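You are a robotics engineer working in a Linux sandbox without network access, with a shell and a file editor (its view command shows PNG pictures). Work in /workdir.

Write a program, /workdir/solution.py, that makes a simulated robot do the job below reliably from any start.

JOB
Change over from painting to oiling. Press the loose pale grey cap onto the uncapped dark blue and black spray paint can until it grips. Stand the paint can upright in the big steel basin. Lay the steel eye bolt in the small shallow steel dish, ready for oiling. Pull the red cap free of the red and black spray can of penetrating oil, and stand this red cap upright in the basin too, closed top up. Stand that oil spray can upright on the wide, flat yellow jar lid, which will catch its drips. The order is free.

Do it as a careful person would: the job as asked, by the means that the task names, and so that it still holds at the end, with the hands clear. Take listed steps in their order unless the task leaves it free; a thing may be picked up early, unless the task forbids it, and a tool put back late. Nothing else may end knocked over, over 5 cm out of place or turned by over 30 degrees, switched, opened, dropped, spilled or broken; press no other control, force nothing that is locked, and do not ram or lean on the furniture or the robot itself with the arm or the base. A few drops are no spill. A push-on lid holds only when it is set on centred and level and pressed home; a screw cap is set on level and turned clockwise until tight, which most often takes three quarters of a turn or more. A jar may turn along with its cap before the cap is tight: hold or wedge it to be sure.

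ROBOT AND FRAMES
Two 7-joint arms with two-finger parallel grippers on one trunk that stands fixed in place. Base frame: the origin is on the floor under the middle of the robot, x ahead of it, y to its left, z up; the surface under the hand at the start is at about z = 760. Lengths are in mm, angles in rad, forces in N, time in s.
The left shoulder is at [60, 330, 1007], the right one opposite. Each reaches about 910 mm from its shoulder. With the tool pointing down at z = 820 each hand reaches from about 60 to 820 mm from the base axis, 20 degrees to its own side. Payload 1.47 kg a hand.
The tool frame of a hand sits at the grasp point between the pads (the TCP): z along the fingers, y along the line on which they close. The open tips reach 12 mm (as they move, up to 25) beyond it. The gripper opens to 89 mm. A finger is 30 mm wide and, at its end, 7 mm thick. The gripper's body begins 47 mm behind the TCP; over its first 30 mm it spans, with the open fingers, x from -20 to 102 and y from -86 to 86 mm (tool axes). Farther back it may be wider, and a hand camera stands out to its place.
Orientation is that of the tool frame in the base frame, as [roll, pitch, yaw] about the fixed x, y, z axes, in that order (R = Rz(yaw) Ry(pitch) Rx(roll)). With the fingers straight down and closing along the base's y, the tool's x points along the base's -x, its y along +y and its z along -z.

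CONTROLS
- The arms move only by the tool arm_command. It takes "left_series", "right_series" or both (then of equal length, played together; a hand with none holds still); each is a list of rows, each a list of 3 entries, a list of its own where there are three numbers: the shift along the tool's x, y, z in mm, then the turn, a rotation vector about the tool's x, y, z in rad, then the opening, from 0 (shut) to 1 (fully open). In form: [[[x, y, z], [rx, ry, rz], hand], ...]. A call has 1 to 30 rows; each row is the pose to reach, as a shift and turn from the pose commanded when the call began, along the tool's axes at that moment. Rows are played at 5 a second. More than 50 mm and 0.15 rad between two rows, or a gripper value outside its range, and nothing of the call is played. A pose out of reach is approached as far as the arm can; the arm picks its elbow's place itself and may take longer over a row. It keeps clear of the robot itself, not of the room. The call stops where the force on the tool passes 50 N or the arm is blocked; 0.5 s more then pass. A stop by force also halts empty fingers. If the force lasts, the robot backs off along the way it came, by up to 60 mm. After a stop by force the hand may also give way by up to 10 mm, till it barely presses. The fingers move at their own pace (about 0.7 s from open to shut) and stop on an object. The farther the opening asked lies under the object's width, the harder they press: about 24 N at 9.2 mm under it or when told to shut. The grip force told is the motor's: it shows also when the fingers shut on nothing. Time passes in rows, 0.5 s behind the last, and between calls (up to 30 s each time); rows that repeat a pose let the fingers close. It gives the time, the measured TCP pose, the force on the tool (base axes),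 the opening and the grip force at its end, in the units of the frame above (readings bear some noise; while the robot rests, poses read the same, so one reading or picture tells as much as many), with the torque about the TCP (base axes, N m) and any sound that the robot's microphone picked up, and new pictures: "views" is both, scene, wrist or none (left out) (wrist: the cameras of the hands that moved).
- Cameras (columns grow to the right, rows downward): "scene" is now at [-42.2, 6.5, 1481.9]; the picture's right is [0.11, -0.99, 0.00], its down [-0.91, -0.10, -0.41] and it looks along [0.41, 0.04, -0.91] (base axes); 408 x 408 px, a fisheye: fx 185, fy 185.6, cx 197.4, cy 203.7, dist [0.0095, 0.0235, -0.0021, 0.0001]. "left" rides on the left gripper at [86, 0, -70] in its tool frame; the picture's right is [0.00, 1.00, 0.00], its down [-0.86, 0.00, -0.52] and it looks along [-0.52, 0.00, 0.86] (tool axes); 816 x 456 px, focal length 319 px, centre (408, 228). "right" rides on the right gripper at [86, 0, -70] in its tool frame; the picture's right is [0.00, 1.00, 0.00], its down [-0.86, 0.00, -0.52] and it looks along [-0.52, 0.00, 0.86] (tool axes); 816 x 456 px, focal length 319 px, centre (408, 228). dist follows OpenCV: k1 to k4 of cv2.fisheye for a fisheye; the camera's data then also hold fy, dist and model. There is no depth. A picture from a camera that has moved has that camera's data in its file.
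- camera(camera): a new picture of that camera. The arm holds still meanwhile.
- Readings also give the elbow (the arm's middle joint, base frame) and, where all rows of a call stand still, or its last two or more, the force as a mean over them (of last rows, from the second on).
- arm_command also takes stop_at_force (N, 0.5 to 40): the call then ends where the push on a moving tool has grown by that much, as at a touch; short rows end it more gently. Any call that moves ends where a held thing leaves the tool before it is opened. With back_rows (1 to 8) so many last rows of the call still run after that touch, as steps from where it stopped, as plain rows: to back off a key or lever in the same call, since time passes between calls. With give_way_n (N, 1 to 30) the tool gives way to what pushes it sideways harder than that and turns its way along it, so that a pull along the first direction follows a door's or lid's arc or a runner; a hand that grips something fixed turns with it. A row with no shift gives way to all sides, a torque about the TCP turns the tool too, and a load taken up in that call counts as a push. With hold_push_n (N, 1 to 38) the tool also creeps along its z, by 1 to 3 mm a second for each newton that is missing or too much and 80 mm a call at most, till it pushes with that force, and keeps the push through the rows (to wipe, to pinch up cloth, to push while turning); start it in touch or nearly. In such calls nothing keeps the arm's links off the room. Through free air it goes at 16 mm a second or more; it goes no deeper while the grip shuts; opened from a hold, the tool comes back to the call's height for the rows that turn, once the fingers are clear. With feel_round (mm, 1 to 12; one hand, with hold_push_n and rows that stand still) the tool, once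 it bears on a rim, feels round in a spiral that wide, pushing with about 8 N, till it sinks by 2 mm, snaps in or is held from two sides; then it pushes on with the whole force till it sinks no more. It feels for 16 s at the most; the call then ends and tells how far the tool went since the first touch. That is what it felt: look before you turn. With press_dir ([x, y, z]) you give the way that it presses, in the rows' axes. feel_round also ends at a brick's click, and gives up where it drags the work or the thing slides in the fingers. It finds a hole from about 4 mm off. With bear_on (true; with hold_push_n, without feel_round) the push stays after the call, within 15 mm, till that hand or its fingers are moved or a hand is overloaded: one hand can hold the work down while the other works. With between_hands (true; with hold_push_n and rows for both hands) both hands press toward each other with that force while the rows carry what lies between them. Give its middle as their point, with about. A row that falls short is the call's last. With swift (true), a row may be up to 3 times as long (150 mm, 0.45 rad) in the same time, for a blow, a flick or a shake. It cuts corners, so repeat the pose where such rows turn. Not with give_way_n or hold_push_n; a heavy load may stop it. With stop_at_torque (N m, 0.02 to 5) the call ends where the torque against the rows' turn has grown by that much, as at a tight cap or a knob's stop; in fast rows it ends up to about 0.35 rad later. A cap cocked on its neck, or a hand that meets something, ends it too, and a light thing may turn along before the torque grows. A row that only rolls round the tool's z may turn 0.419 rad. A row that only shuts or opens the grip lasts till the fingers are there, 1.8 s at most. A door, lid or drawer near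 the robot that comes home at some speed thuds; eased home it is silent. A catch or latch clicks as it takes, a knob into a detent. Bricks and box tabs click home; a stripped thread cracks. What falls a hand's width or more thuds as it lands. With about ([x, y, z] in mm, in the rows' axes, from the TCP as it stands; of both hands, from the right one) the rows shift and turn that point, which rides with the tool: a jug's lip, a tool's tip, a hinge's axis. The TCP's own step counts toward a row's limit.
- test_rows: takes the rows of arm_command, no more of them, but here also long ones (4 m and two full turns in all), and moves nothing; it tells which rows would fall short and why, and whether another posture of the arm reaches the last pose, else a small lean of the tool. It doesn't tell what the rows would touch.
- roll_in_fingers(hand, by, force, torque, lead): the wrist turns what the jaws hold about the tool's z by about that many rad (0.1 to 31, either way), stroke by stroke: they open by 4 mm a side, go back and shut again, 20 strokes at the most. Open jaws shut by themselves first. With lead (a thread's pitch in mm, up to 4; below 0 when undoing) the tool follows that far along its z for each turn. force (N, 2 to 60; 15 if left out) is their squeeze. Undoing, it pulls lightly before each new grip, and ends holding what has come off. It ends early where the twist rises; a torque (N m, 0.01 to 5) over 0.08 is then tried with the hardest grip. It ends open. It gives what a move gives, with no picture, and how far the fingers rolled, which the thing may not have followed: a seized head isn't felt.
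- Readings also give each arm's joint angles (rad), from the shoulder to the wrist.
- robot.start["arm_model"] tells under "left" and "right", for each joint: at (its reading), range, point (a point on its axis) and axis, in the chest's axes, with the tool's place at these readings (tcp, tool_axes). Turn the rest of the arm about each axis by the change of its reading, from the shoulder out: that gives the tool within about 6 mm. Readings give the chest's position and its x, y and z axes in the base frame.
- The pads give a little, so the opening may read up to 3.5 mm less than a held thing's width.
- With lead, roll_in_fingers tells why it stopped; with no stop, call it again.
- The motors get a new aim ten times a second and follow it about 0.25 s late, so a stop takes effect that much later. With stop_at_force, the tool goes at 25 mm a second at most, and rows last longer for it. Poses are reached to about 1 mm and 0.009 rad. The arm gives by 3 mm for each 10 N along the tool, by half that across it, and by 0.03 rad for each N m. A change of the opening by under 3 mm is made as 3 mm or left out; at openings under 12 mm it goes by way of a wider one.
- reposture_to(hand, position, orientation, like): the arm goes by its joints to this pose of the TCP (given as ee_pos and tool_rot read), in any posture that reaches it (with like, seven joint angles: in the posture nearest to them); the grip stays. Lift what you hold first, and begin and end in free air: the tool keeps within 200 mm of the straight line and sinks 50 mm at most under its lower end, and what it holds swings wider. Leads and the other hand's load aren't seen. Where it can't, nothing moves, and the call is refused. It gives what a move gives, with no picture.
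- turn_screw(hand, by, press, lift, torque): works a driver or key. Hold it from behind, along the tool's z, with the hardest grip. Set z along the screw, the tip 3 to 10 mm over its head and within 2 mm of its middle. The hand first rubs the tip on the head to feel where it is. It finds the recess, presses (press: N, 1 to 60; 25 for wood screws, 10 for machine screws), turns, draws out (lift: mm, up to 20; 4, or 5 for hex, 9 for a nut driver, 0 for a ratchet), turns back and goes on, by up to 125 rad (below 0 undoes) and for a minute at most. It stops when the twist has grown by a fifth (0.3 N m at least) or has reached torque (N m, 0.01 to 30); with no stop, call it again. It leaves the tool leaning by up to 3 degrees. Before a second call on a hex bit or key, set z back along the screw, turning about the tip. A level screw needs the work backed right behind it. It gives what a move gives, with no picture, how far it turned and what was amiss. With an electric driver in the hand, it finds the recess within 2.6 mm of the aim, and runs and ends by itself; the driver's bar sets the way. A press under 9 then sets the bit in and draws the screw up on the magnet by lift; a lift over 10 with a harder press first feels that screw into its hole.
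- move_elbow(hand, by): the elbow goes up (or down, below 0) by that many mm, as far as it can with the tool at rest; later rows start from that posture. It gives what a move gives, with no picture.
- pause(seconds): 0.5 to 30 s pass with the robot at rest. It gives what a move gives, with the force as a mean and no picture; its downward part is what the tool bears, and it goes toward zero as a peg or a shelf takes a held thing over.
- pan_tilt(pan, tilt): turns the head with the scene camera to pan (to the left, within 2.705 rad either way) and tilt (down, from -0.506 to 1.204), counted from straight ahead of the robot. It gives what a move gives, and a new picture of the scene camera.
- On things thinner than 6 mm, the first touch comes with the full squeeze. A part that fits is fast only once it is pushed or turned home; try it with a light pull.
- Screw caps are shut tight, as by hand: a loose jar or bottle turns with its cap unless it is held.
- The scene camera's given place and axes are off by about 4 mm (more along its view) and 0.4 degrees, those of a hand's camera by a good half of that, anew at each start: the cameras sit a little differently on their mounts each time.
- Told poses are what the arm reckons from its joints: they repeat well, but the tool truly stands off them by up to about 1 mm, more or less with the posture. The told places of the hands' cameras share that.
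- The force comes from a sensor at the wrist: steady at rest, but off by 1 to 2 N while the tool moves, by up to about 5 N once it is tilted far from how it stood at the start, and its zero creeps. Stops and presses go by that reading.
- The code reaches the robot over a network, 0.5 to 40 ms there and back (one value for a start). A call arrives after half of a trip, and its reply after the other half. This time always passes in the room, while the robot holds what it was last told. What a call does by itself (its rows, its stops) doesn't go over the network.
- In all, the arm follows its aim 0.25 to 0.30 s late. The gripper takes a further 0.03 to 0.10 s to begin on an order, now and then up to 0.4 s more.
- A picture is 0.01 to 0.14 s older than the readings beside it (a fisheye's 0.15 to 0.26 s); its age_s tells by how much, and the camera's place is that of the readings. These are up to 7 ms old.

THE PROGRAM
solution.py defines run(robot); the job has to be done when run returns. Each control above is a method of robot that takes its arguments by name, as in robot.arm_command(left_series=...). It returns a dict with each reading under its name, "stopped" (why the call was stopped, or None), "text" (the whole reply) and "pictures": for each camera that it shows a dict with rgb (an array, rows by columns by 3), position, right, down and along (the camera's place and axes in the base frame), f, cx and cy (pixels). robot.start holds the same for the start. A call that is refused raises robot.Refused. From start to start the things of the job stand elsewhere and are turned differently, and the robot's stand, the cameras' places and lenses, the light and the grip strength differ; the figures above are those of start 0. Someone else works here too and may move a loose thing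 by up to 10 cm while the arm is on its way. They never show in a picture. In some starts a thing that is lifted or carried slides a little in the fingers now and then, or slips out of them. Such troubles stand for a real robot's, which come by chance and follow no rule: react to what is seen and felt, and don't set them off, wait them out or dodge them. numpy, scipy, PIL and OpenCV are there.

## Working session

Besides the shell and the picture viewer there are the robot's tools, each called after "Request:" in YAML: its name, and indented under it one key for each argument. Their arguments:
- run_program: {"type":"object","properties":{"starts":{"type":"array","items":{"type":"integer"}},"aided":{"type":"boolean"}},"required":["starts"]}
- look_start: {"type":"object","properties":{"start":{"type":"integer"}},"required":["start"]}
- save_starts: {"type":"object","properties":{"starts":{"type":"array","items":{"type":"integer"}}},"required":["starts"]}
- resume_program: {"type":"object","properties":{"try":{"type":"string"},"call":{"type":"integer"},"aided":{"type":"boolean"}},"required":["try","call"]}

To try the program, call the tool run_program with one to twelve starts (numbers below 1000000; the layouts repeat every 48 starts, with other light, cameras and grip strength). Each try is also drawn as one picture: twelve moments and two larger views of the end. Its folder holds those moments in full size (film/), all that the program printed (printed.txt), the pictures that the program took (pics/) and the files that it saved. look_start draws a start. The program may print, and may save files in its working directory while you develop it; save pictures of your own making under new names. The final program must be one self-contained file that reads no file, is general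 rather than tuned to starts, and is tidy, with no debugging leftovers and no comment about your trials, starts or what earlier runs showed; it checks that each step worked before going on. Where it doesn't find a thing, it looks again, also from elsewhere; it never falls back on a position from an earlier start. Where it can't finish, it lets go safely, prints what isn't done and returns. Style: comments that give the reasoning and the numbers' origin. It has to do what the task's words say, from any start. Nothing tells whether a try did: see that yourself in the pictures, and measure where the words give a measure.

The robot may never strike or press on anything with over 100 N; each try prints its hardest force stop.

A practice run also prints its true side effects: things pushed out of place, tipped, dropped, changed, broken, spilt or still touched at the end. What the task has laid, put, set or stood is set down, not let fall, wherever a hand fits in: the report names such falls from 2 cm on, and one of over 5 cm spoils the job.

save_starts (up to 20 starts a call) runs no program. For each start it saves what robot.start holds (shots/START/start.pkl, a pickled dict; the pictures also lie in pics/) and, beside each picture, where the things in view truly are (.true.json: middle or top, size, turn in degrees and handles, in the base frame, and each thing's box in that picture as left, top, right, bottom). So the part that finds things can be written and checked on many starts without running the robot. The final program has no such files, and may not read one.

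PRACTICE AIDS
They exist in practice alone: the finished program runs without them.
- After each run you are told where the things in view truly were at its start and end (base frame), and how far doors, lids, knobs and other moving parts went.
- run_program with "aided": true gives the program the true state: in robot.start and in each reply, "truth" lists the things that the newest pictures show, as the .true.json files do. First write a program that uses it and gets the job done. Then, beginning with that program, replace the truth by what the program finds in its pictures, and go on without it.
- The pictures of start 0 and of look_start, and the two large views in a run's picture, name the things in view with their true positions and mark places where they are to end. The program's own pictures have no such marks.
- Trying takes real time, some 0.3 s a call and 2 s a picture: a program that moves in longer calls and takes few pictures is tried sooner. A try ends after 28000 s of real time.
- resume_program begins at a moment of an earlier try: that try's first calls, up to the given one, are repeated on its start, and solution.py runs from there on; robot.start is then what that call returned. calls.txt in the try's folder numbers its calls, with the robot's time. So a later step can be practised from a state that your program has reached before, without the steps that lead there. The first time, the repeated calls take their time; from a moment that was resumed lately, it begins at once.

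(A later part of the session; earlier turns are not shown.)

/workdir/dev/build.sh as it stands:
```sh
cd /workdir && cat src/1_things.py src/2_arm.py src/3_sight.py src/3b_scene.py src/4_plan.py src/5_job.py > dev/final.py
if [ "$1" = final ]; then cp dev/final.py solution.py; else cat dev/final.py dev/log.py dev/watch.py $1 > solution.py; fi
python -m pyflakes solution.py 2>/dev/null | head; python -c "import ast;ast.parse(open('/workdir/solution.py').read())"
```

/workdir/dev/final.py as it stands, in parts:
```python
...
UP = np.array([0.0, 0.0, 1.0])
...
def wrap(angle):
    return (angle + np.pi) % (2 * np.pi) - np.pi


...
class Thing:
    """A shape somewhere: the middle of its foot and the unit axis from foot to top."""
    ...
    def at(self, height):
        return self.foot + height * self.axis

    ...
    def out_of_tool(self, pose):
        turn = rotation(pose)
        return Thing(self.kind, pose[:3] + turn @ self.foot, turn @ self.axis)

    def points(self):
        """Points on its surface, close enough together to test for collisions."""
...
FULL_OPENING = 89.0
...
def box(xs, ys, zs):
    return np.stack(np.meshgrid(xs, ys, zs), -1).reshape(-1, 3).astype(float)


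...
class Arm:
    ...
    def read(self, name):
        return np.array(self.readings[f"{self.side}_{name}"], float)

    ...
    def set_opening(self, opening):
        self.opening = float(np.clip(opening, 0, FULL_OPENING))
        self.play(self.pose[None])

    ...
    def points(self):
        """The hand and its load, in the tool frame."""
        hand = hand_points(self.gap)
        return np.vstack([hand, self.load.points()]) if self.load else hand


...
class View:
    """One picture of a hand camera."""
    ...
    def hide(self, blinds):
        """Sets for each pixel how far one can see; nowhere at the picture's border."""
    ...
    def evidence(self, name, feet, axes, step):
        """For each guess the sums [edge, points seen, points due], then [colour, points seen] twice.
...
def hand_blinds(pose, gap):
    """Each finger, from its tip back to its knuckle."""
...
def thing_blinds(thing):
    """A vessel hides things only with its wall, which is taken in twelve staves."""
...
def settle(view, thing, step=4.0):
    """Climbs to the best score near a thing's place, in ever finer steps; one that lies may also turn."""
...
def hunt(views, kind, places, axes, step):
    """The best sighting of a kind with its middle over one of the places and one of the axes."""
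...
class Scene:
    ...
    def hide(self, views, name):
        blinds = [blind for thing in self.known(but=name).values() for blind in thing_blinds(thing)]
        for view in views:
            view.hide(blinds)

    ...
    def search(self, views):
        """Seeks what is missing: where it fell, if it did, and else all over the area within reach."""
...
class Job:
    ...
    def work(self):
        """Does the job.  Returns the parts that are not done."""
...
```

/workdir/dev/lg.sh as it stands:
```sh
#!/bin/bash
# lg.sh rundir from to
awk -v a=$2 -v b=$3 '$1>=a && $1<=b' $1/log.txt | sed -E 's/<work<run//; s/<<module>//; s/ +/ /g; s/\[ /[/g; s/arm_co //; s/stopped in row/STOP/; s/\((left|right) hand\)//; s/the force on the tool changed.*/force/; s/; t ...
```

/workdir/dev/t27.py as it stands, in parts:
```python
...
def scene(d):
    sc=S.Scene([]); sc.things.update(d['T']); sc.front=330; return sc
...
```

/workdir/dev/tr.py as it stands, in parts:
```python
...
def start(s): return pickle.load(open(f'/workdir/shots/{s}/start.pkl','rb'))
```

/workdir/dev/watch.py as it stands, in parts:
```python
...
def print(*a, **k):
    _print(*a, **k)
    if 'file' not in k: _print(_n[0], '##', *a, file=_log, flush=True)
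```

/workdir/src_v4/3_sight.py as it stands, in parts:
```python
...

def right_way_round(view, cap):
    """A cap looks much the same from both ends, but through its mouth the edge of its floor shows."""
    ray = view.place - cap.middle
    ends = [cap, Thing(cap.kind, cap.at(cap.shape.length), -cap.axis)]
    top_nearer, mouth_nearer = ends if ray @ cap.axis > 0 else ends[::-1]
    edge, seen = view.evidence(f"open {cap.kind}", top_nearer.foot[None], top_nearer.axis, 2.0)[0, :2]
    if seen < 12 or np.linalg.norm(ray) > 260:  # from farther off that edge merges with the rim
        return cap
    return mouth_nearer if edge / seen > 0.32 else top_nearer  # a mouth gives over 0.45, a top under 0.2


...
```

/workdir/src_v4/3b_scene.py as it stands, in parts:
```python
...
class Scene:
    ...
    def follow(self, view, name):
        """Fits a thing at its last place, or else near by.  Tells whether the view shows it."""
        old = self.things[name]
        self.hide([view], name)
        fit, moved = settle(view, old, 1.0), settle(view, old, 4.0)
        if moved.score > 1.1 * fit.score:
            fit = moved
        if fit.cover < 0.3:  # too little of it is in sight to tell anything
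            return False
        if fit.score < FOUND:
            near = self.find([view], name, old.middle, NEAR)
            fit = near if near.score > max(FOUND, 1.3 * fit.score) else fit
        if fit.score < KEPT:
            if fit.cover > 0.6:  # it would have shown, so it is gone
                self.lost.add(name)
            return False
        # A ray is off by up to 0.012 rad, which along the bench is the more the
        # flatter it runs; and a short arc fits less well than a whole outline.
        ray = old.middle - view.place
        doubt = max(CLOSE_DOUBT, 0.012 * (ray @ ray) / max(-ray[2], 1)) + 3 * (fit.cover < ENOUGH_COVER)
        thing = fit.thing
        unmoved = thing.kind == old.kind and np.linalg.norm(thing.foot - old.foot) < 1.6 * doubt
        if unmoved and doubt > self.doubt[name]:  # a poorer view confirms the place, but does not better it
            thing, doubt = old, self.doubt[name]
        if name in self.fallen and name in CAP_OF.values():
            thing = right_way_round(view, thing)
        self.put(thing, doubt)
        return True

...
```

View /workdir/dev/m1034.png

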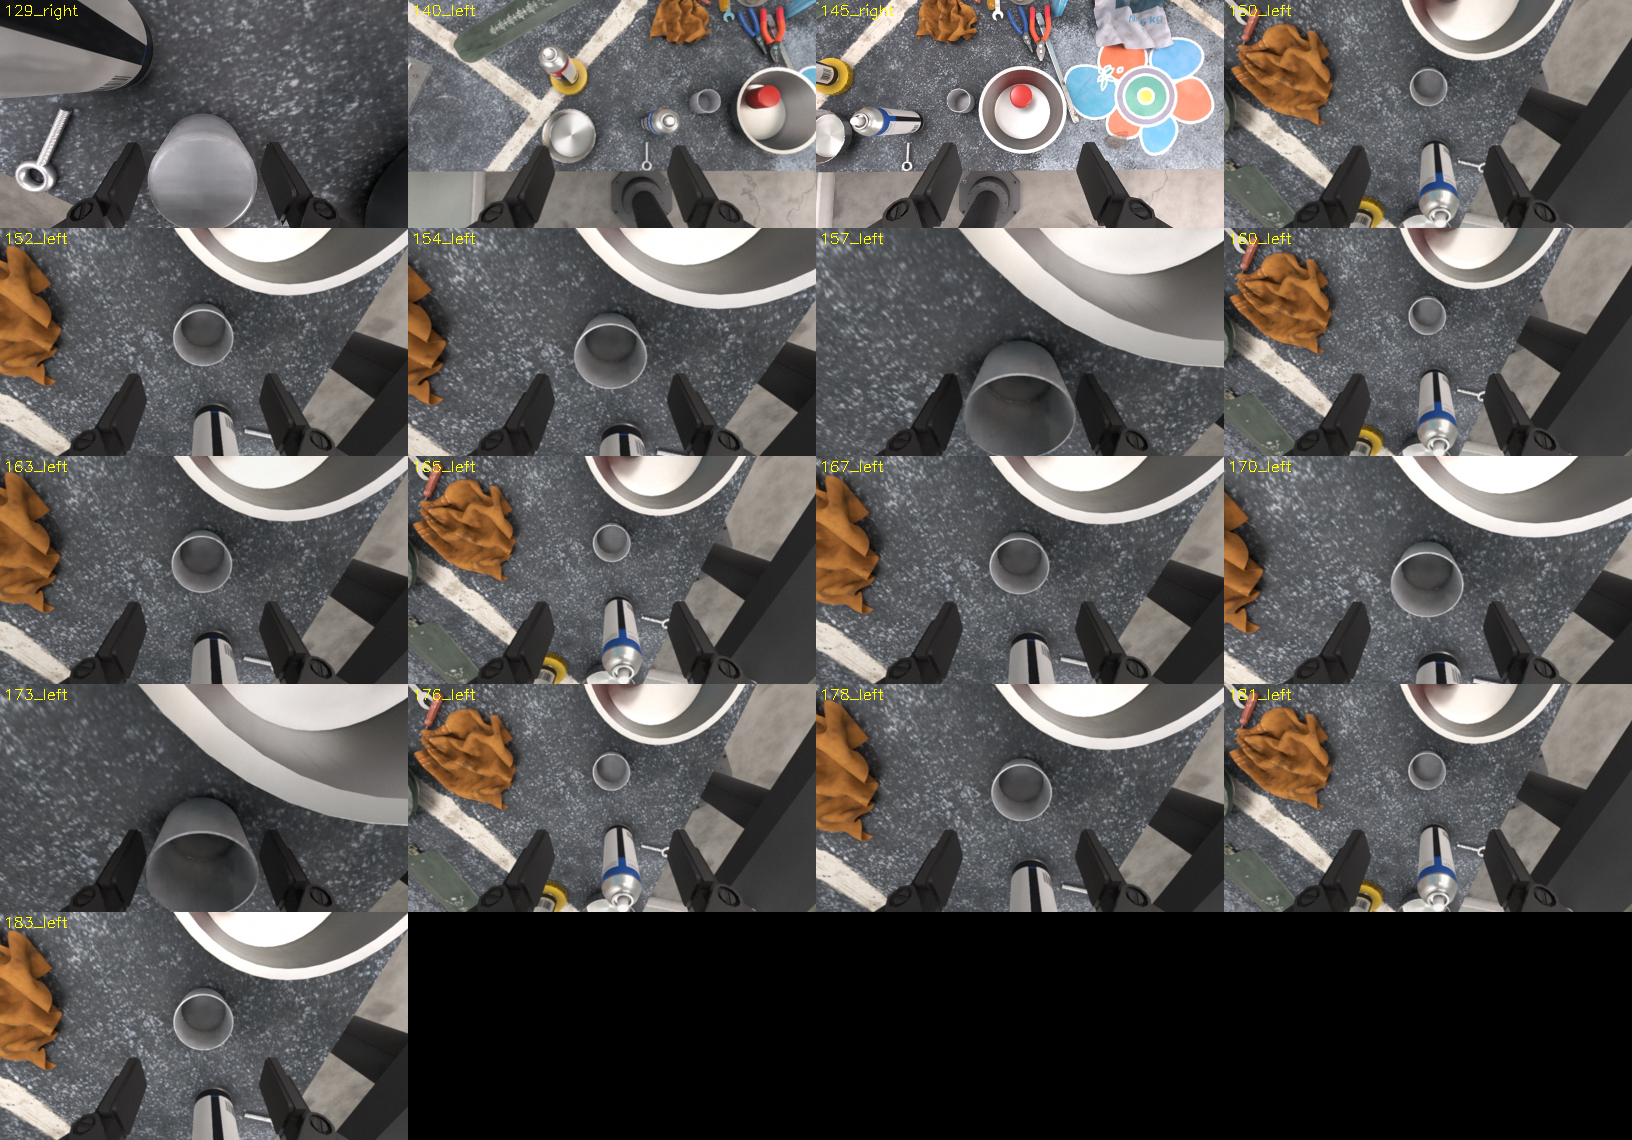

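```bash
cd /workdir; cat > dev/mouth2.py <<'E'
import sys,glob,json,re,cv2,numpy as np
sys.path.insert(0,'/workdir/dev')
import importlib.util
sp=importlib.util.spec_from_file_location('f','/workdir/dev/final.py'); F=importlib.util.module_from_spec(sp); sp.loader.exec_module(F)
from scipy.spatial.transform import Rotation
def load(f):
    P=json.load(open(f[:-4]+'.json')); P['rgb']=cv2.imread(f)[...,::-1].copy()
    r,d,a=[np.array(P[k]) for k in('right','down','along')]
    # tool frame from camera
    C=np.array([[0,1,0],[-0.8572,0,-0.515],[-0.515,0,0.8572]]); R=np.array([r,d,a]).T@C
    tcp=np.array(P['position'])-R@[86,0,-70]
    ro,pi,ya=Rotation.from_matrix(R).as_euler('xyz'); pose=np.r_[tcp,F.wrap(ro-np.pi),-pi,ya]
    return F.View(P,F.hand_blinds(pose,88.7)),pose
if __name__=='__main__':
    fs=sorted(glob.glob('/workdir/runs/044_start1034/pics/*.png'))
    cap=None
    for f in fs:
        n=int(re.search(r'pics/(\d+)',f)[1])
        if not 150<=n<=260: continue
        v,pose=load(f)
        if cap is None:
            g=F.box(np.arange(450,650,8),np.arange(-150,50,8),[811.])
            cap=F.hunt([v],'grey cap',g,-F.UP[None],8.).thing
        s=F.settle(v,cap,4.); t=s.thing
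        up=F.Thing('grey cap',t.at(51),-t.axis); s2=F.settle(v,up,2.)
        e=v.evidence('open grey cap',up.foot[None],up.axis,2.0)[0]
        print(n,t.foot.round(),f'inv {s.score:.2f} up {s2.score:.2f} cov {s.cover:.1f} d {np.linalg.norm(v.place-t.middle):.0f} edge {e[0]/max(e[1],1):.2f} seen {e[1]:.0f}')
E
python dev/mouth2.py; ls dev | tr '\n' ' ' | cut -c1-1500
```

```text
150 [598. -48. 811.] inv 0.68 up 0.57 cov 1.0 d 306 edge 0.61 seen 25
152 [596. -48. 811.] inv 0.37 up 0.49 cov 1.0 d 193 edge 0.88 seen 24
154 [596. -48. 811.] inv 0.36 up 0.46 cov 1.0 d 163 edge 0.80 seen 24
157 [596. -48. 811.] inv 0.33 up 0.37 cov 0.8 d 118 edge 0.38 seen 16
160 [598. -48. 811.] inv 0.66 up 0.55 cov 1.0 d 305 edge 0.71 seen 25
163 [598. -48. 811.] inv 0.38 up 0.48 cov 1.0 d 193 edge 0.81 seen 25
165 [598. -48. 811.] inv 0.66 up 0.56 cov 1.0 d 304 edge 0.68 seen 25
167 [596. -48. 811.] inv 0.38 up 0.49 cov 1.0 d 195 edge 0.87 seen 24
170 [597. -48. 811.] inv 0.36 up 0.46 cov 1.0 d 164 edge 0.74 seen 24
173 [596. -49. 811.] inv 0.30 up 0.34 cov 0.8 d 117 edge 0.23 seen 16
176 [598. -48. 811.] inv 0.68 up 0.54 cov 1.0 d 306 edge 0.72 seen 25
178 [597. -48. 811.] inv 0.38 up 0.49 cov 1.0 d 193 edge 0.88 seen 25
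181 [598. -48. 811.] inv 0.66 up 0.57 cov 1.0 d 305 edge 0.68 seen 25
183 [596. -48. 811.] inv 0.37 up 0.50 cov 1.0 d 194 edge 0.86 seen 24
185 [597. -48. 811.] inv 0.35 up 0.47 cov 1.0 d 163 edge 0.76 seen 24
188 [596. -48. 811.] inv 0.34 up 0.36 cov 0.8 d 119 edge 0.30 seen 16
191 [598. -48. 811.] inv 0.66 up 0.58 cov 1.0 d 305 edge 0.69 seen 25
193 [596. -48. 811.] inv 0.38 up 0.48 cov 1.0 d 193 edge 0.84 seen 25
196 [598. -48. 811.] inv 0.67 up 0.58 cov 1.0 d 305 edge 0.70 seen 25
198 [597. -48. 811.] inv 0.38 up 0.50 cov 1.0 d 193 edge 0.85 seen 24
200 [597. -48. 811.] inv 0.38 up 0.46 cov 1.0 d 163 edge 0.67 seen 20
203 [596. -49. 811.] inv 0.31 up 0.37 cov 0.8 d 117 edge 0.37 seen 16
206 [598. -48. 811.] inv 0.68 up 0.56 cov 1.0 d 304 edge 0.68 seen 25
208 [596. -48. 811.] inv 0.36 up 0.49 cov 1.0 d 192 edge 0.83 seen 25
211 [598. -48. 811.] inv 0.66 up 0.57 cov 1.0 d 305 edge 0.67 seen 25
213 [596. -48. 811.] inv 0.39 up 0.49 cov 1.0 d 193 edge 0.77 seen 24
215 [597. -48. 811.] inv 0.37 up 0.47 cov 1.0 d 163 edge 0.76 seen 24
219 [596. -49. 811.] inv 0.29 up 0.35 cov 0.8 d 118 edge 0.33 seen 16
222 [598. -48. 811.] inv 0.67 up 0.56 cov 1.0 d 306 edge 0.64 seen 25
224 [596. -48. 811.] inv 0.38 up 0.49 cov 1.0 d 193 edge 0.88 seen 25
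227 [598. -48. 811.] inv 0.66 up 0.55 cov 1.0 d 305 edge 0.66 seen 25
229 [596. -48. 811.] inv 0.38 up 0.50 cov 1.0 d 194 edge 0.86 seen 24
231 [594. -53. 811.] inv 0.34 up 0.47 cov 1.0 d 162 edge 0.40 seen 24
234 [596. -48. 811.] inv 0.32 up 0.34 cov 0.8 d 118 edge 0.43 seen 16
237 [598. -48. 811.] inv 0.66 up 0.57 cov 1.0 d 306 edge 0.57 seen 25
239 [597. -48. 811.] inv 0.38 up 0.50 cov 1.0 d 193 edge 0.79 seen 25
242 [598. -48. 811.] inv 0.66 up 0.57 cov 1.0 d 306 edge 0.77 seen 25
244 [596. -48. 811.] inv 0.39 up 0.50 cov 1.0 d 194 edge 0.90 seen 24
246 [596. -48. 811.] inv 0.37 up 0.47 cov 1.0 d 164 edge 0.82 seen 20
251 [596. -48. 811.] inv 0.33 up 0.35 cov 0.8 d 118 edge 0.37 seen 16
255 [604. -46. 811.] inv 0.07 up 0.05 cov 0.5 d 175 edge 0.18 seen 7
C.pkl base.py build.sh build_aided.sh calib.py cam.py fake.py final.py final_v4.py kin.py lg.sh log.py m1.png m1034.png m2.png mock.out mock.py mock2.out mock2.py mont.py mouth2.py pp.sh scen.py scen2.py scen3.py scenA.py scenB.py scenC.py t1.py t10.py t11.py t12.py t13.py t14.py t15.py t16.py t17.py t18.py t19.py t2.py t20.py t21.py t22.py t23.py t24.py t25.py t26.py t27.py t3.py t30.py t31.py t32.py t33.py t34.py t35.pkl t35.py t4.py t5.py t6.py t7.py t8.py t9.py tr.py truth_scene.py unused.py v2.py vis.py watch.py x.py 
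```

```bash
cd /workdir/runs/044_start1034; python - <<'E'
import cv2,glob,json,numpy as np,re
fs=sorted(glob.glob('pics/*.png'))
sel=[f for f in fs if 251<=int(re.match(r'pics/(\d+)',f)[1])]
print(len(sel))
sel=sel[:10]+sel[-45:-13:2]+sel[-13:-11]
ims=[]
for f in sel[:28]:
    im=cv2.resize(cv2.imread(f),(380,212),interpolation=cv2.INTER_AREA); cv2.putText(im,f[5:-4],(3,15),0,0.5,(0,255,255),1); ims.append(im)
while len(ims)%4: ims.append(0*ims[0])
cv2.imwrite('/workdir/dev/m1034.png',np.vstack([np.hstack(ims[i:i+4]) for i in range(0,len(ims),4)]))
E
```

```text
57
```

View /workdir/dev/m1034.png

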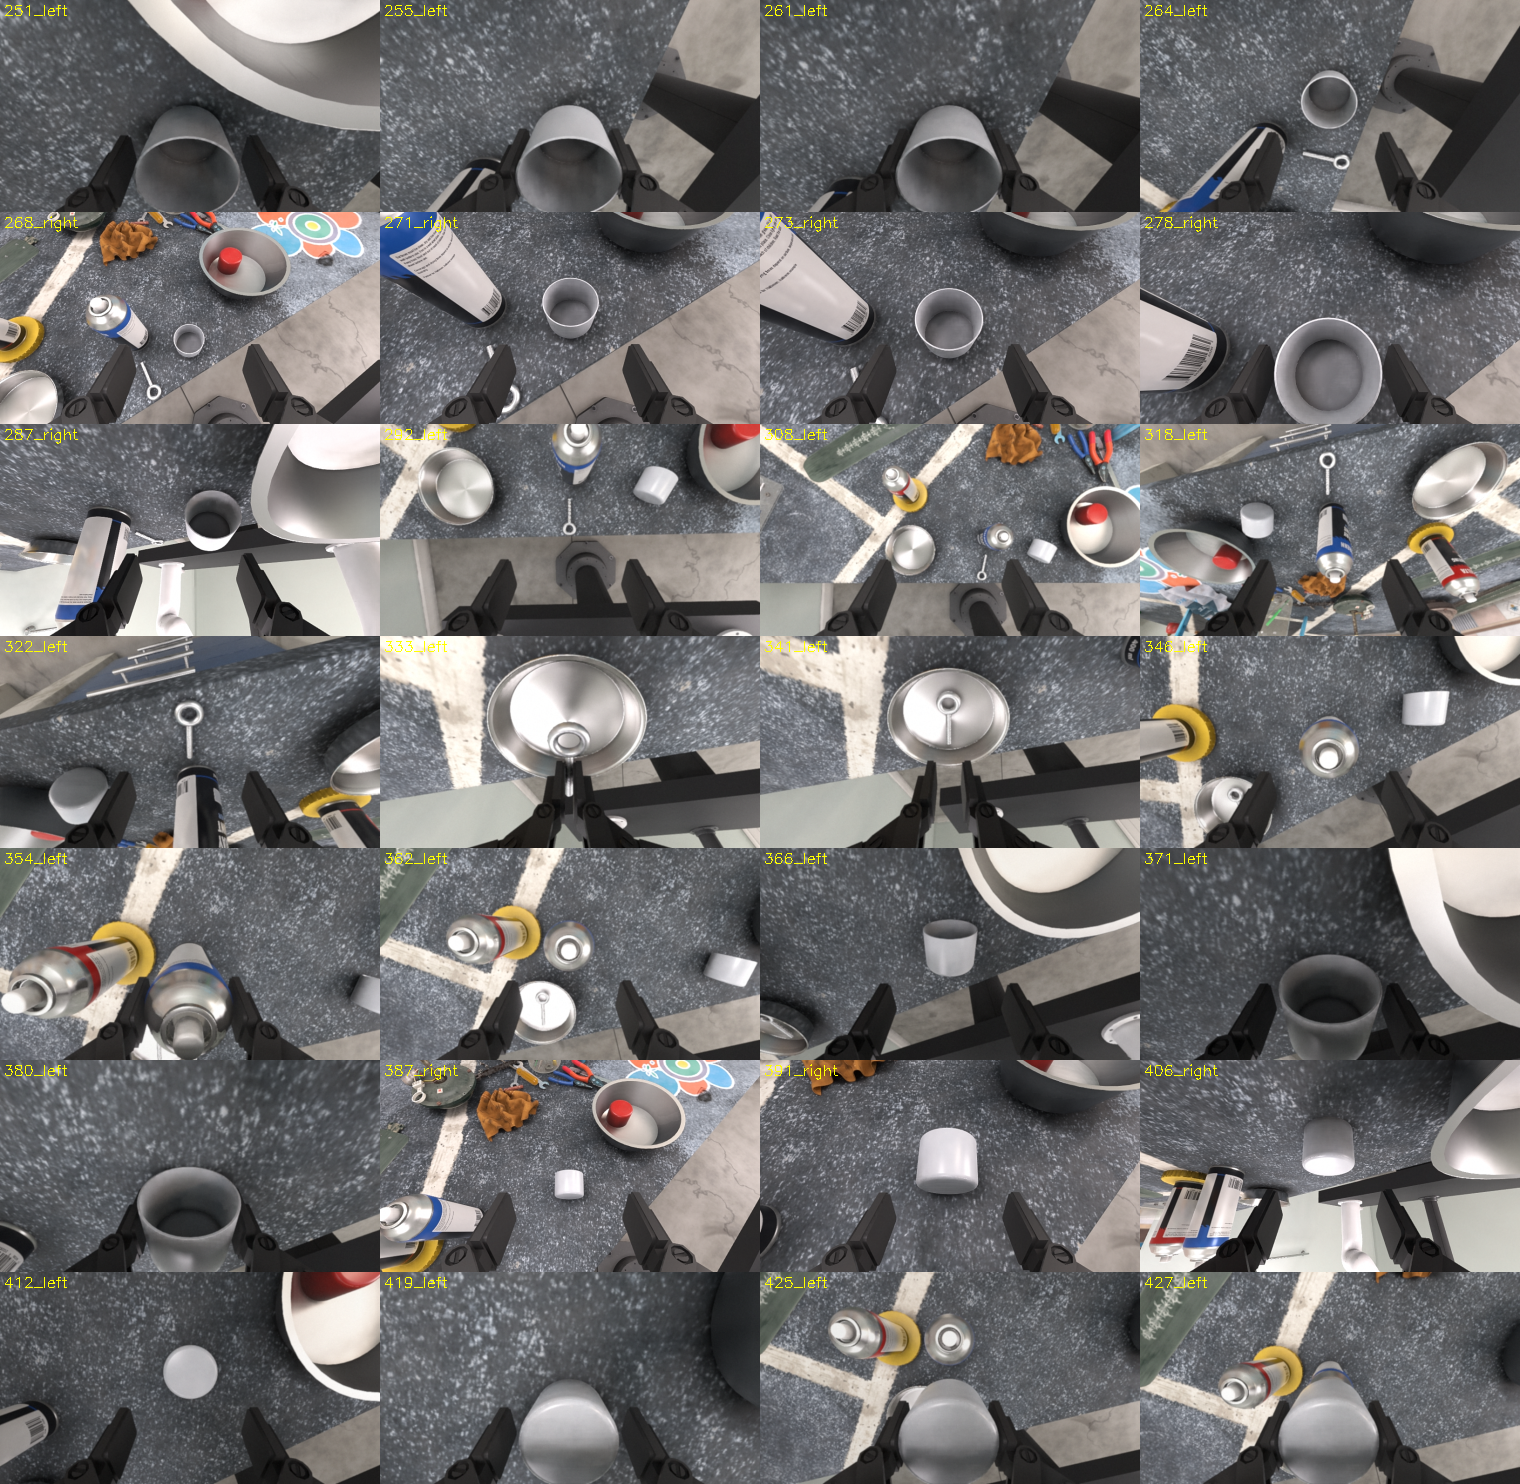

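```bash
cd /workdir; cat > dev/mouth3.py <<'E'
import sys,glob,pickle,cv2,numpy as np,importlib.util,collections
sp=importlib.util.spec_from_file_location('f','/workdir/dev/final.py'); F=importlib.util.module_from_spec(sp); sp.loader.exec_module(F)
rows=[]
dirs=sorted(glob.glob('/workdir/runs/03[0-8]*')+glob.glob('/workdir/runs/04[0-2]*'))
for d in dirs:
    for f in sorted(glob.glob(d+'/v[0-9]*.pkl')):
        D=pickle.load(open(f,'rb'))
        if 'things' not in D: continue
        v=None
        for n in('grey cap','red cap'):
            if n not in D['things']: continue
            k,foot,axis=D['things'][n]; cap=F.Thing(k,foot,axis)
            place=np.array(D['cam']['position']); ray=place-cap.middle; dist=np.linalg.norm(ray)
            if dist>330: continue
            if n in D['truth'] and np.linalg.norm(cap.middle-D['truth'][n]['centre'])>10: continue
            if v is None:
                P=dict(D['cam']); P['rgb']=cv2.imread(f[:-4]+'.png')[...,::-1].copy(); s=D['side']
                v=F.View(P,F.hand_blinds(D['poses'][s],D['gaps'][s])); v.place+=D['mount']@v.axes
                if D['loads'][s]: v.blinds.append(F.Thing(*D['loads'][s]).out_of_tool(D['poses'][s]).points())
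            v.hide([b for m,t in D['things'].items() if m!=n for b in F.thing_blinds(F.Thing(*t))])
            ends=[cap,F.Thing(k,cap.at(cap.shape.length),-cap.axis)]; top=ray@cap.axis>0
            t=ends[0] if top else ends[1]
            e,seen=v.evidence('open '+k,t.foot[None],t.axis,2.0)[0,:2]
            if seen>=12: rows.append((n,bool(top),cap.lying,dist,e/seen,seen,f[14:]))
pickle.dump(rows,open('/workdir/dev/mouth3.pkl','wb'))
for n in('grey cap','red cap'):
  for top in(True,False):
    for lo,hi in((0,140),(140,260),(260,330)):
        r=[x for x in rows if x[0]==n and x[1]==top and lo<=x[3]<hi]
        if r: print(n,'top' if top else 'mouth',lo,hi,len(r),np.percentile([x[4] for x in r],[0,5,50,95,99,100]).round(2))
print(*[(x[0],x[1],x[2],round(x[3]),round(float(x[4]),2),x[6]) for x in rows if 140<x[3]<260 and (x[4]>0.2 if x[1] else x[4]<0.5)][:30],sep='\n')
E
timeout 560 python dev/mouth3.py
```

```text
grey cap top 0 140 43 [-0.05 -0.04 -0.    0.13  0.16  0.17]
grey cap top 140 260 100 [-0.07 -0.05  0.01  0.04  0.07  0.09]
grey cap top 260 330 40 [-0.05 -0.03  0.    0.05  0.11  0.15]
grey cap mouth 0 140 1 [0.41 0.41 0.41 0.41 0.41 0.41]
grey cap mouth 140 260 7 [0.38 0.4  0.68 0.84 0.85 0.85]
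grey cap mouth 260 330 1 [0.65 0.65 0.65 0.65 0.65 0.65]
red cap top 0 140 6 [-0.04 -0.02  0.05  0.26  0.31  0.32]
red cap top 140 260 66 [-0.12 -0.08  0.01  0.11  0.19  0.26]
red cap top 260 330 12 [-0.12 -0.08  0.04  0.09  0.1   0.1 ]
red cap mouth 0 140 1 [0.43 0.43 0.43 0.43 0.43 0.43]
red cap mouth 140 260 8 [0.16 0.23 0.54 0.93 0.94 0.94]
red cap mouth 260 330 2 [0.49 0.5  0.66 0.83 0.84 0.84]
('red cap', False, np.False_, 235, 0.16, '033_start4/v051.pkl')
('red cap', False, np.False_, 206, 0.48, '033_start4/v052.pkl')
('red cap', False, np.False_, 237, 0.36, '033_start4/v060.pkl')
('grey cap', False, np.False_, 224, 0.43, '033_start4/v062.pkl')
('grey cap', False, np.False_, 213, 0.38, '033_start4/v067.pkl')
('red cap', False, np.False_, 213, 0.43, '033_start4/v069.pkl')
('red cap', True, np.True_, 142, 0.26, '033_start4/v098.pkl')
```

```bash
cd /workdir; python - <<'E'
def edit(p, *pairs):
    s=open(p).read()
    for old,new in pairs:
        assert s.count(old)==1,(p,old,s.count(old))
        s=s.replace(old,new)
    open(p,'w').write(s)
edit('src/3_sight.py',
('''def right_way_round(view, cap):
    """A cap looks much the same from both ends, but through its mouth the edge of its floor shows."""
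''','''def right_way_round(view, cap, believed):
    """A cap looks much the same from both ends, but through its mouth the edge of its floor shows.

    A view that cannot tell leaves the cap pointing along the axis believed so far.
    """
'''),
('''    if seen < 12 or np.linalg.norm(ray) > 260:  # from farther off that edge merges with the rim
        return cap
    return mouth_nearer if edge / seen > 0.32 else top_nearer  # a mouth gives over 0.45, a top under 0.2
''','''    # From farther off that edge merges with the rim, and from closer by the hand shades it.
    if seen > 12 and 140 < np.linalg.norm(ray) < 260:
        if edge / seen > 0.32:  # a mouth gives 0.35 to 0.95
            return mouth_nearer
        if edge / seen < 0.15:  # a top gives about 0, and up to 0.25 where it gleams
            return top_nearer
    return ends[1] if cap.axis @ believed < -0.5 else cap
'''))
edit('src/3b_scene.py',("right_way_round(view, thing)","right_way_round(view, thing, old.axis)"))
E
cat dev/scen3.py | cut -c1-200; cat dev/scenC.py | cut -c1-200; grep -n right_way dev/*.py | grep -v final | cut -c1-120
```

```text
def _topple(j, name):
    global tipping_grasps
    keep = tipping_grasps
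    def reverse(thing):
        ways = [bearing(thing.axis)] if thing.lying else HEADINGS[::2]
        point = thing.at(thing.shape.length - thing.shape.grip) if thing.lying else grip_point(thing)
        return np.array([[*point, 0, sense * lean * DEG, way + (sense < 0) * np.pi] for lean in (45, 55, 35) for sense in (1, -1) for way in ways])
    tipping_grasps = reverse
    try: print('TOPPLE', name, j.attempt(lambda: j.set_upright(name)), j.things.get(name) and (j.things[name].foot, j.things[name].axis))
    finally: tipping_grasps = keep
    j.attempt(j.empty_hands)
    j.scene.lost.clear()
def _until(j, name, test):
    for _ in range(4):
        if name in j.things and not test(j.things[name]): _topple(j, name)
def _forget(j, *names):
    for name in names:
        if name in j.things:
            j.scene.fallen[name] = j.things.pop(name).middle + [30, 20, 100]; j.unplaced.add(name)
    print('FORGOT', names)
_LY = lambda t: t.lying
_UD = lambda t: t.axis[2] < -0.5
def run(robot):
    j = Job.__new__(Job); R = dict(robot.start); print({k: v for k, v in R.items() if 'left' in k and k != 'pictures'})
    print(R['text'][:1500])
```

```bash
cd /workdir; cat > dev/scenD.py <<'E'

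def run(robot):
    if 'arm_model' not in robot.start:
        S = _pickle.load(open('/workdir/shots/26/start.pkl', 'rb'))
        for k in S:
            if k not in robot.start and k != 'pictures': robot.start[k] = S[k]
    j = Job(robot)
    j.scene.fallen['grey cap'] = j.right.pose[:3].copy(); j.unplaced.add('grey cap')
    for a in j.arms: a.set_opening(FULL_OPENING)
    print(j.work())
E
sh dev/build.sh dev/scenD.py; ls shots/26
```

```text
pics
start.pkl
```

Request:
resume_program:
  try: "runs/044_start1034"
  call: 113
  aided: true

```text
start 1034: the program ran to its end; ended at 554 s after 252 calls; force stops 0; side effects: none; picture: runs/046_start1034/film.png
truly, at the start (base frame, mm): spray can middle [539.0, 102.0, 849.0], turned -167.0 degrees; steel basin middle [570.0, -230.0, 797.0], turned -90.0 degrees; eye bolt middle [435.0, 114.0, 764.0], turned -1.0 degrees; steel parts dish middle [501.0, 340.0, 781.0], turned 93.0 degrees; penetrating oil can middle [702.0, 173.0, 841.0], turned -150.0 degrees; lid middle [702.0, 173.0, 913.0], turned -150.0 degrees; yellow jar lid middle [680.0, 350.0, 768.0], turned -90.0 degrees; lid middle [500.0, 0.0, 786.0], turned -90.0 degrees
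truly, at the end (base frame, mm): spray can middle [535.0, -210.0, 853.0], turned 178.0 degrees; steel basin middle [570.0, -230.0, 797.0], turned -90.0 degrees; eye bolt middle [502.0, 341.0, 778.0], turned 0.0 degrees; steel parts dish middle [501.0, 340.0, 781.0], turned 93.0 degrees; penetrating oil can middle [680.0, 350.0, 857.0], turned -134.0 degrees; lid middle [610.0, -226.0, 787.0], turned 126.0 degrees; yellow jar lid middle [680.0, 350.0, 768.0], turned -90.0 degrees; lid middle [535.0, -210.0, 937.0], turned -112.0 degrees
truly, parts that move: top middle drawer unit drawer slides from 0 (shut) to 455 (open) mm: 0 at the start, 0 to 0 on the way, 0 at the end; green motor shaft turns from 0 (shut) to 360 (open) degrees: -0 at the start, -0 to -0 on the way, -0 at the end; blue pliers handle turns from 0 (shut) to 32 (open) degrees: 0 at the start, 0 to 0 on the way, 0 at the end; second middle drawer unit drawer slides from 0 (shut) to 455 (open) mm: 0 at the start, 0 to 0 on the way, 0 at the end; red pliers handle turns from 0 (shut) to 32 (open) degrees: -0 at the start, -0 to -0 on the way, -0 at the end; third middle drawer unit drawer slides from 0 (shut) to 455 (open) mm: 0 at the start, 0 to 0 on the way, 0 at the end
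Next: stand the grey cap up again
  no hand can do that with the grey cap
Next: lay the eye bolt in the dish
  the eye bolt slipped from the fingers
Next: lay the eye bolt in the dish
Next: stand the grey cap up again
Next: stand the grey cap up again
Next: stand the grey cap up again
  no hand can do that with the grey cap
  the eye bolt has moved
Next: stand the grey cap up again
Next: set the grey cap on the paint can
  the grey cap slipped from the fingers
Next: set the grey cap on the paint can
Next: stand the paint can in the basin
[]
```

```bash
cd /workdir; grep -n -E "##|FIND" runs/046_start1034/log.txt | cut -c1-170; n=$(grep "eye bolt has moved" runs/046_start1034/log.txt | cut -d' ' -f1); bash dev/lg.sh runs/046_start1034 $((n-26)) $((n+2)) 200
```

```text
19:14   FIND basin 750 4 ('basin', array([ 570.5, -227.5,  760. ]), array([0., 0., 1.])) 0.57 cpu1.2
20:14   FIND dish 750 4 ('dish', array([501., 345., 760.]), array([0., 0., 1.])) 0.48 cpu0.9
21:14   FIND yellow lid 750 4 ('yellow lid', array([679.5, 353.5, 760. ]), array([0., 0., 1.])) 0.54 cpu0.5
22:14   FIND oil can 750 4 ('oil can', array([680. , 352.5, 776. ]), array([0., 0., 1.])) 0.53 cpu3.3
23:14   FIND paint can 750 4 ('paint can', array([538.5, 106.5, 760. ]), array([0., 0., 1.])) 0.47 cpu3.3
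24:14   FIND red cap 750 4 ('red cap', array([ 613. , -223.5,  765. ]), array([0., 0., 1.])) 0.61 cpu0.7
25:14   FIND grey cap 300.0 4 ('grey cap', array([597.1, -50.8, 811. ]), array([ 0.,  0., -1.])) 0.57 cpu2.0
26:14   FIND eye bolt 750 4 ('eye bolt', array([409. , 117.2, 764. ]), array([ 1., -0.,  0.])) 0.58 cpu1.3
27:14 ## Next: stand the grey cap up again
28:14 ##   no hand can do that with the grey cap
29:14 ## Next: lay the eye bolt in the dish
49:30 ##   the eye bolt slipped from the fingers
61:39   FIND eye bolt 300.0 2 ('eye bolt', array([430.2, 141.5, 764. ]), array([0.9, 0.4, 0. ])) 0.61 cpu0.2
62:39 ## Next: lay the eye bolt in the dish
92:62 ## Next: stand the grey cap up again
121:83 ## Next: stand the grey cap up again
148:104 ## Next: stand the grey cap up again
149:104 ##   no hand can do that with the grey cap
207:148 ##   the eye bolt has moved
208:148 ## Next: stand the grey cap up again
234:168   FIND eye bolt 130.0 1 ('eye bolt', array([474. , 343.7, 778. ]), array([ 1., -0.,  0.])) 0.46 cpu0.1
241:172 ## Next: set the grey cap on the paint can
260:186 ##   the grey cap slipped from the fingers
271:194   FIND grey cap 300.0 2 ('grey cap', array([480.3, 181.6, 760. ]), array([0., 0., 1.])) 0.76 cpu0.9
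272:194 ## Next: set the grey cap on the paint can
304:218 ## Next: stand the paint can in the basin
349:252 ## []
122 t370.6 l 4 feel<lower<set_down<transfer [640.8 238.9 910.2] [0. 20. -15.] F [0.3 -0.5 -3.2] gap 65.1 28.1 paint can 
123 t372.5 l 11 feel<lower<set_down<transfer [641.6 238.6 900.5] [0. 20. -15.] F [0.4 -0.3 -2.6] gap 65.1 27.6 paint can STOP 7 : force
124 t372.5 l camera 0 look<_wlook<set_down<transfer<clear_way_to [641.6 238.6 900.5] [0. 20. -15.] F [0.4 -0.3 -2.6] gap 65.1 27.6 paint can 
124 V032 cpu0.2 yello=0.64/0.6 oil c=0.52/0.7 grey =0.39/0.5 | ERR yellow lid:1 oil can:3 grey cap:4 LOAD [-1.4 0.4 -0.9] tilt 0.1 
125 t373.6 l 1 set_opening<release<let_go<set_down [641. 239.3 900.8] [-0. 20. -15.] F [-0.2 -0.5 0.5] gap 80.0 0.0 - 
126 t374.8 l 3 move<release<let_go<set_down [609.1 247.5 989.6] [-0. 20. -15.] F [0. -0.1 0.3] gap 80.0 0.1 - 
127 t374.8 l camera 0 look<_wlook<look<let_go<set_down [609.1 247.5 989.6] [-0. 20. -15.] F [0. -0.1 0.3] gap 80.0 0.1 - 
127 V033 cpu0.2 dish=0.61/0.7 yello=0.57/0.6 oil c=0.53/1.0 paint=0.59/1.0 grey =0.56/1.0 eye b=0.40/1.0 | ERR dish:2 yellow lid:2 oil can:4 eye bolt:2 grey cap:4 paint can:3 
128 t382.1 l 9 move<travel<approach<grip [461. -19.1 1000.9] [0. -0. 1.] F [0.1 -0.1 0.3] gap 88.8 0.1 - 
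129 t382.1 l camera 0 look<_wlook<look<approach<grip [461. -19.1 1000.9] [0. -0. 1.] F [0.1 -0.1 0.3] gap 88.8 0.1 - 
129 V034 cpu0.3 basin=0.71/0.4 dish=0.51/0.4 grey =0.56/1.0 eye b=0.25/0.5 | ERR basin:3 dish:2 eye bolt:2 grey cap:2 
130 t383.6 l 3 move<approach<grip<take [460. -20.9 889.6] [-0. -0. 2.] F [-0.1 -0.1 1.2] gap 88.8 0.0 - 
131 t383.6 l camera 0 look<_wlook<look<approach<grip [460. -20.9 889.6] [-0. -0. 2.] F [-0.1 -0.1 1.2] gap 88.8 0.0 - 
131 V035 cpu0.2 basin=0.48/0.2 grey =0.58/1.0 | ERR grey cap:1 
132 t385.3 l 1 move<approach<grip<take [458.6 -21. 854.4] [-0. -0. 2.] F [0.1 -0.5 0.8] gap 88.8 0.0 - 
133 t385.3 l camera 0 look<_wlook<look<approach<grip [458.6 -21. 854.4] [-0. -0. 2.] F [0.1 -0.5 0.8] gap 88.8 0.0 - 
133 V036 cpu0.1 grey =0.56/1.0 | ERR grey cap:1 
134 t386.2 l 1 move<approach<grip<take [458.8 -21.6 846.5] [-0. -0. 0.] F [0.1 -0.4 0.8] gap 88.8 0.1 - 
135 t387.7 l 1 move<approach<grip<take [458.3 -20.6 844.2] [0. -0. -0.] F [0.1 -0.1 0.4] gap 88.8 0.0 - 
136 t390.4 l 11 feel<approach<grip<take [457.6 -20.7 792.1] [0. -0. -0.] F [0.2 -0.3 0.9] gap 88.8 0.1 - 
137 t390.4 l camera 0 look<_wlook<look<approach<grip [457.6 -20.7 792.1] [0. -0. -0.] F [0.2 -0.3 0.9] gap 88.8 0.1 - 
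137 V037 cpu0.2 grey =0.58/0.8 | ERR grey cap:1 
138 t391.8 l 1 set_opening<grip<take<transfer [457.6 -20.8 793.6] [0. -0. -0.] F [-0.1 -0.3 1.3] gap 64.9 27.1 - 
139 t392.7 l 2 move<take<transfer<make_room_for_tipping [457.8 -20.1 820.6] [0. -0. -0.] F [0.2 -0.2 0.2] gap 64.9 27.1 grey cap 
140 t395.1 l 9 move<carry<bring<set_down [519.5 60.8 821.2] [0. -0. -0.] F [0.2 -0.2 0.5] gap 64.9 26.9 grey cap 
141 t395.1 l camera 0 look<_wlook<bring<set_down<transfer [519.5 60.8 821.2] [0. -0. -0.] F [0.2 -0.2 0.5] gap 64.9 26.9 grey cap 
141 V038 cpu0.1 | ERR LOAD [-1.3 0.2 -0.8] tilt 90.0 
142 t395.9 l 1 move<lower<set_down<transfer [519.4 60.6 821.3] [0. -0. -0.] F [0.1 -0.1 0.6] gap 64.9 27.1 grey cap 
143 t397.3 l 4 feel<lower<set_down<transfer [519.7 59.9 802.5] [0. -0. -0.] F [0.3 -0.3 0.8] gap 64.9 26.9 grey cap 
144 t399.1 l 11 feel<lower<set_down<transfer [519.9 60. 793.3] [0. -0. -0.] F [0.2 -0.2 0.6] gap 64.9 27.2 grey cap STOP 7 : force
145 t399.1 l camera 0 look<_wlook<set_down<transfer<make_room_for_tipping [519.9 60. 793.3] [0. -0. -0.] F [0.2 -0.2 0.6] gap 64.9 27.2 grey cap 
145 V039 cpu0.1 | ERR LOAD [-0.9 0. 0.1] tilt 90.0 
146 t400.2 l 1 set_opening<release<let_go<set_down [519.9 59.9 793.3] [0. -0. -0.] F [0. -0.2 0.7] gap 79.6 0.1 - 
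147 t401.4 l 3 move<release<let_go<set_down [519.3 60.8 887.9] [0. -0. -0.] F [0.2 -0.1 0.2] gap 79.6 0.1 - 
148 t401.4 l camera 0 look<_wlook<look<let_go<set_down [519.3 60.8 887.9] [0. -0. -0.] F [0.2 -0.1 0.2] gap 79.6 0.1 - 
148 V040 cpu0.3 dish=0.49/0.4 grey =0.61/1.0 eye b=0.26/0.4 | ERR dish:2 eye bolt:20 grey cap:1 
148 ## the eye bolt has moved
148 ## Next: stand the grey cap up again
149 t403.9 l 7 move<travel<approach<grip [548. 68.8 1004.8] [-0. -25. 0.] F [0.3 0.1 0.4] gap 88.4 0.0 - 
150 t403.9 l camera 0 look<_wlook<look<approach<grip [548. 68.8 1004.8] [-0. -25. 0.] F [0.3 0.1 0.4] gap 88.4 0.0 - 
150 V041 cpu0.3 basin=0.63/0.3 dish=0.50/0.7 grey =0.43/1.0 eye b=0.15/0.8 | ERR basin:3 dish:2 grey cap:2 | LOST eye bolt
```

```bash
cd /workdir; sh dev/build.sh final; python dev/unused.py; awk 'length>120{print FILENAME": "FNR": "length}' solution.py; md5sum solution.py
```

```text
41209a2d25845570161e23ca1c2ba53e  solution.py
```

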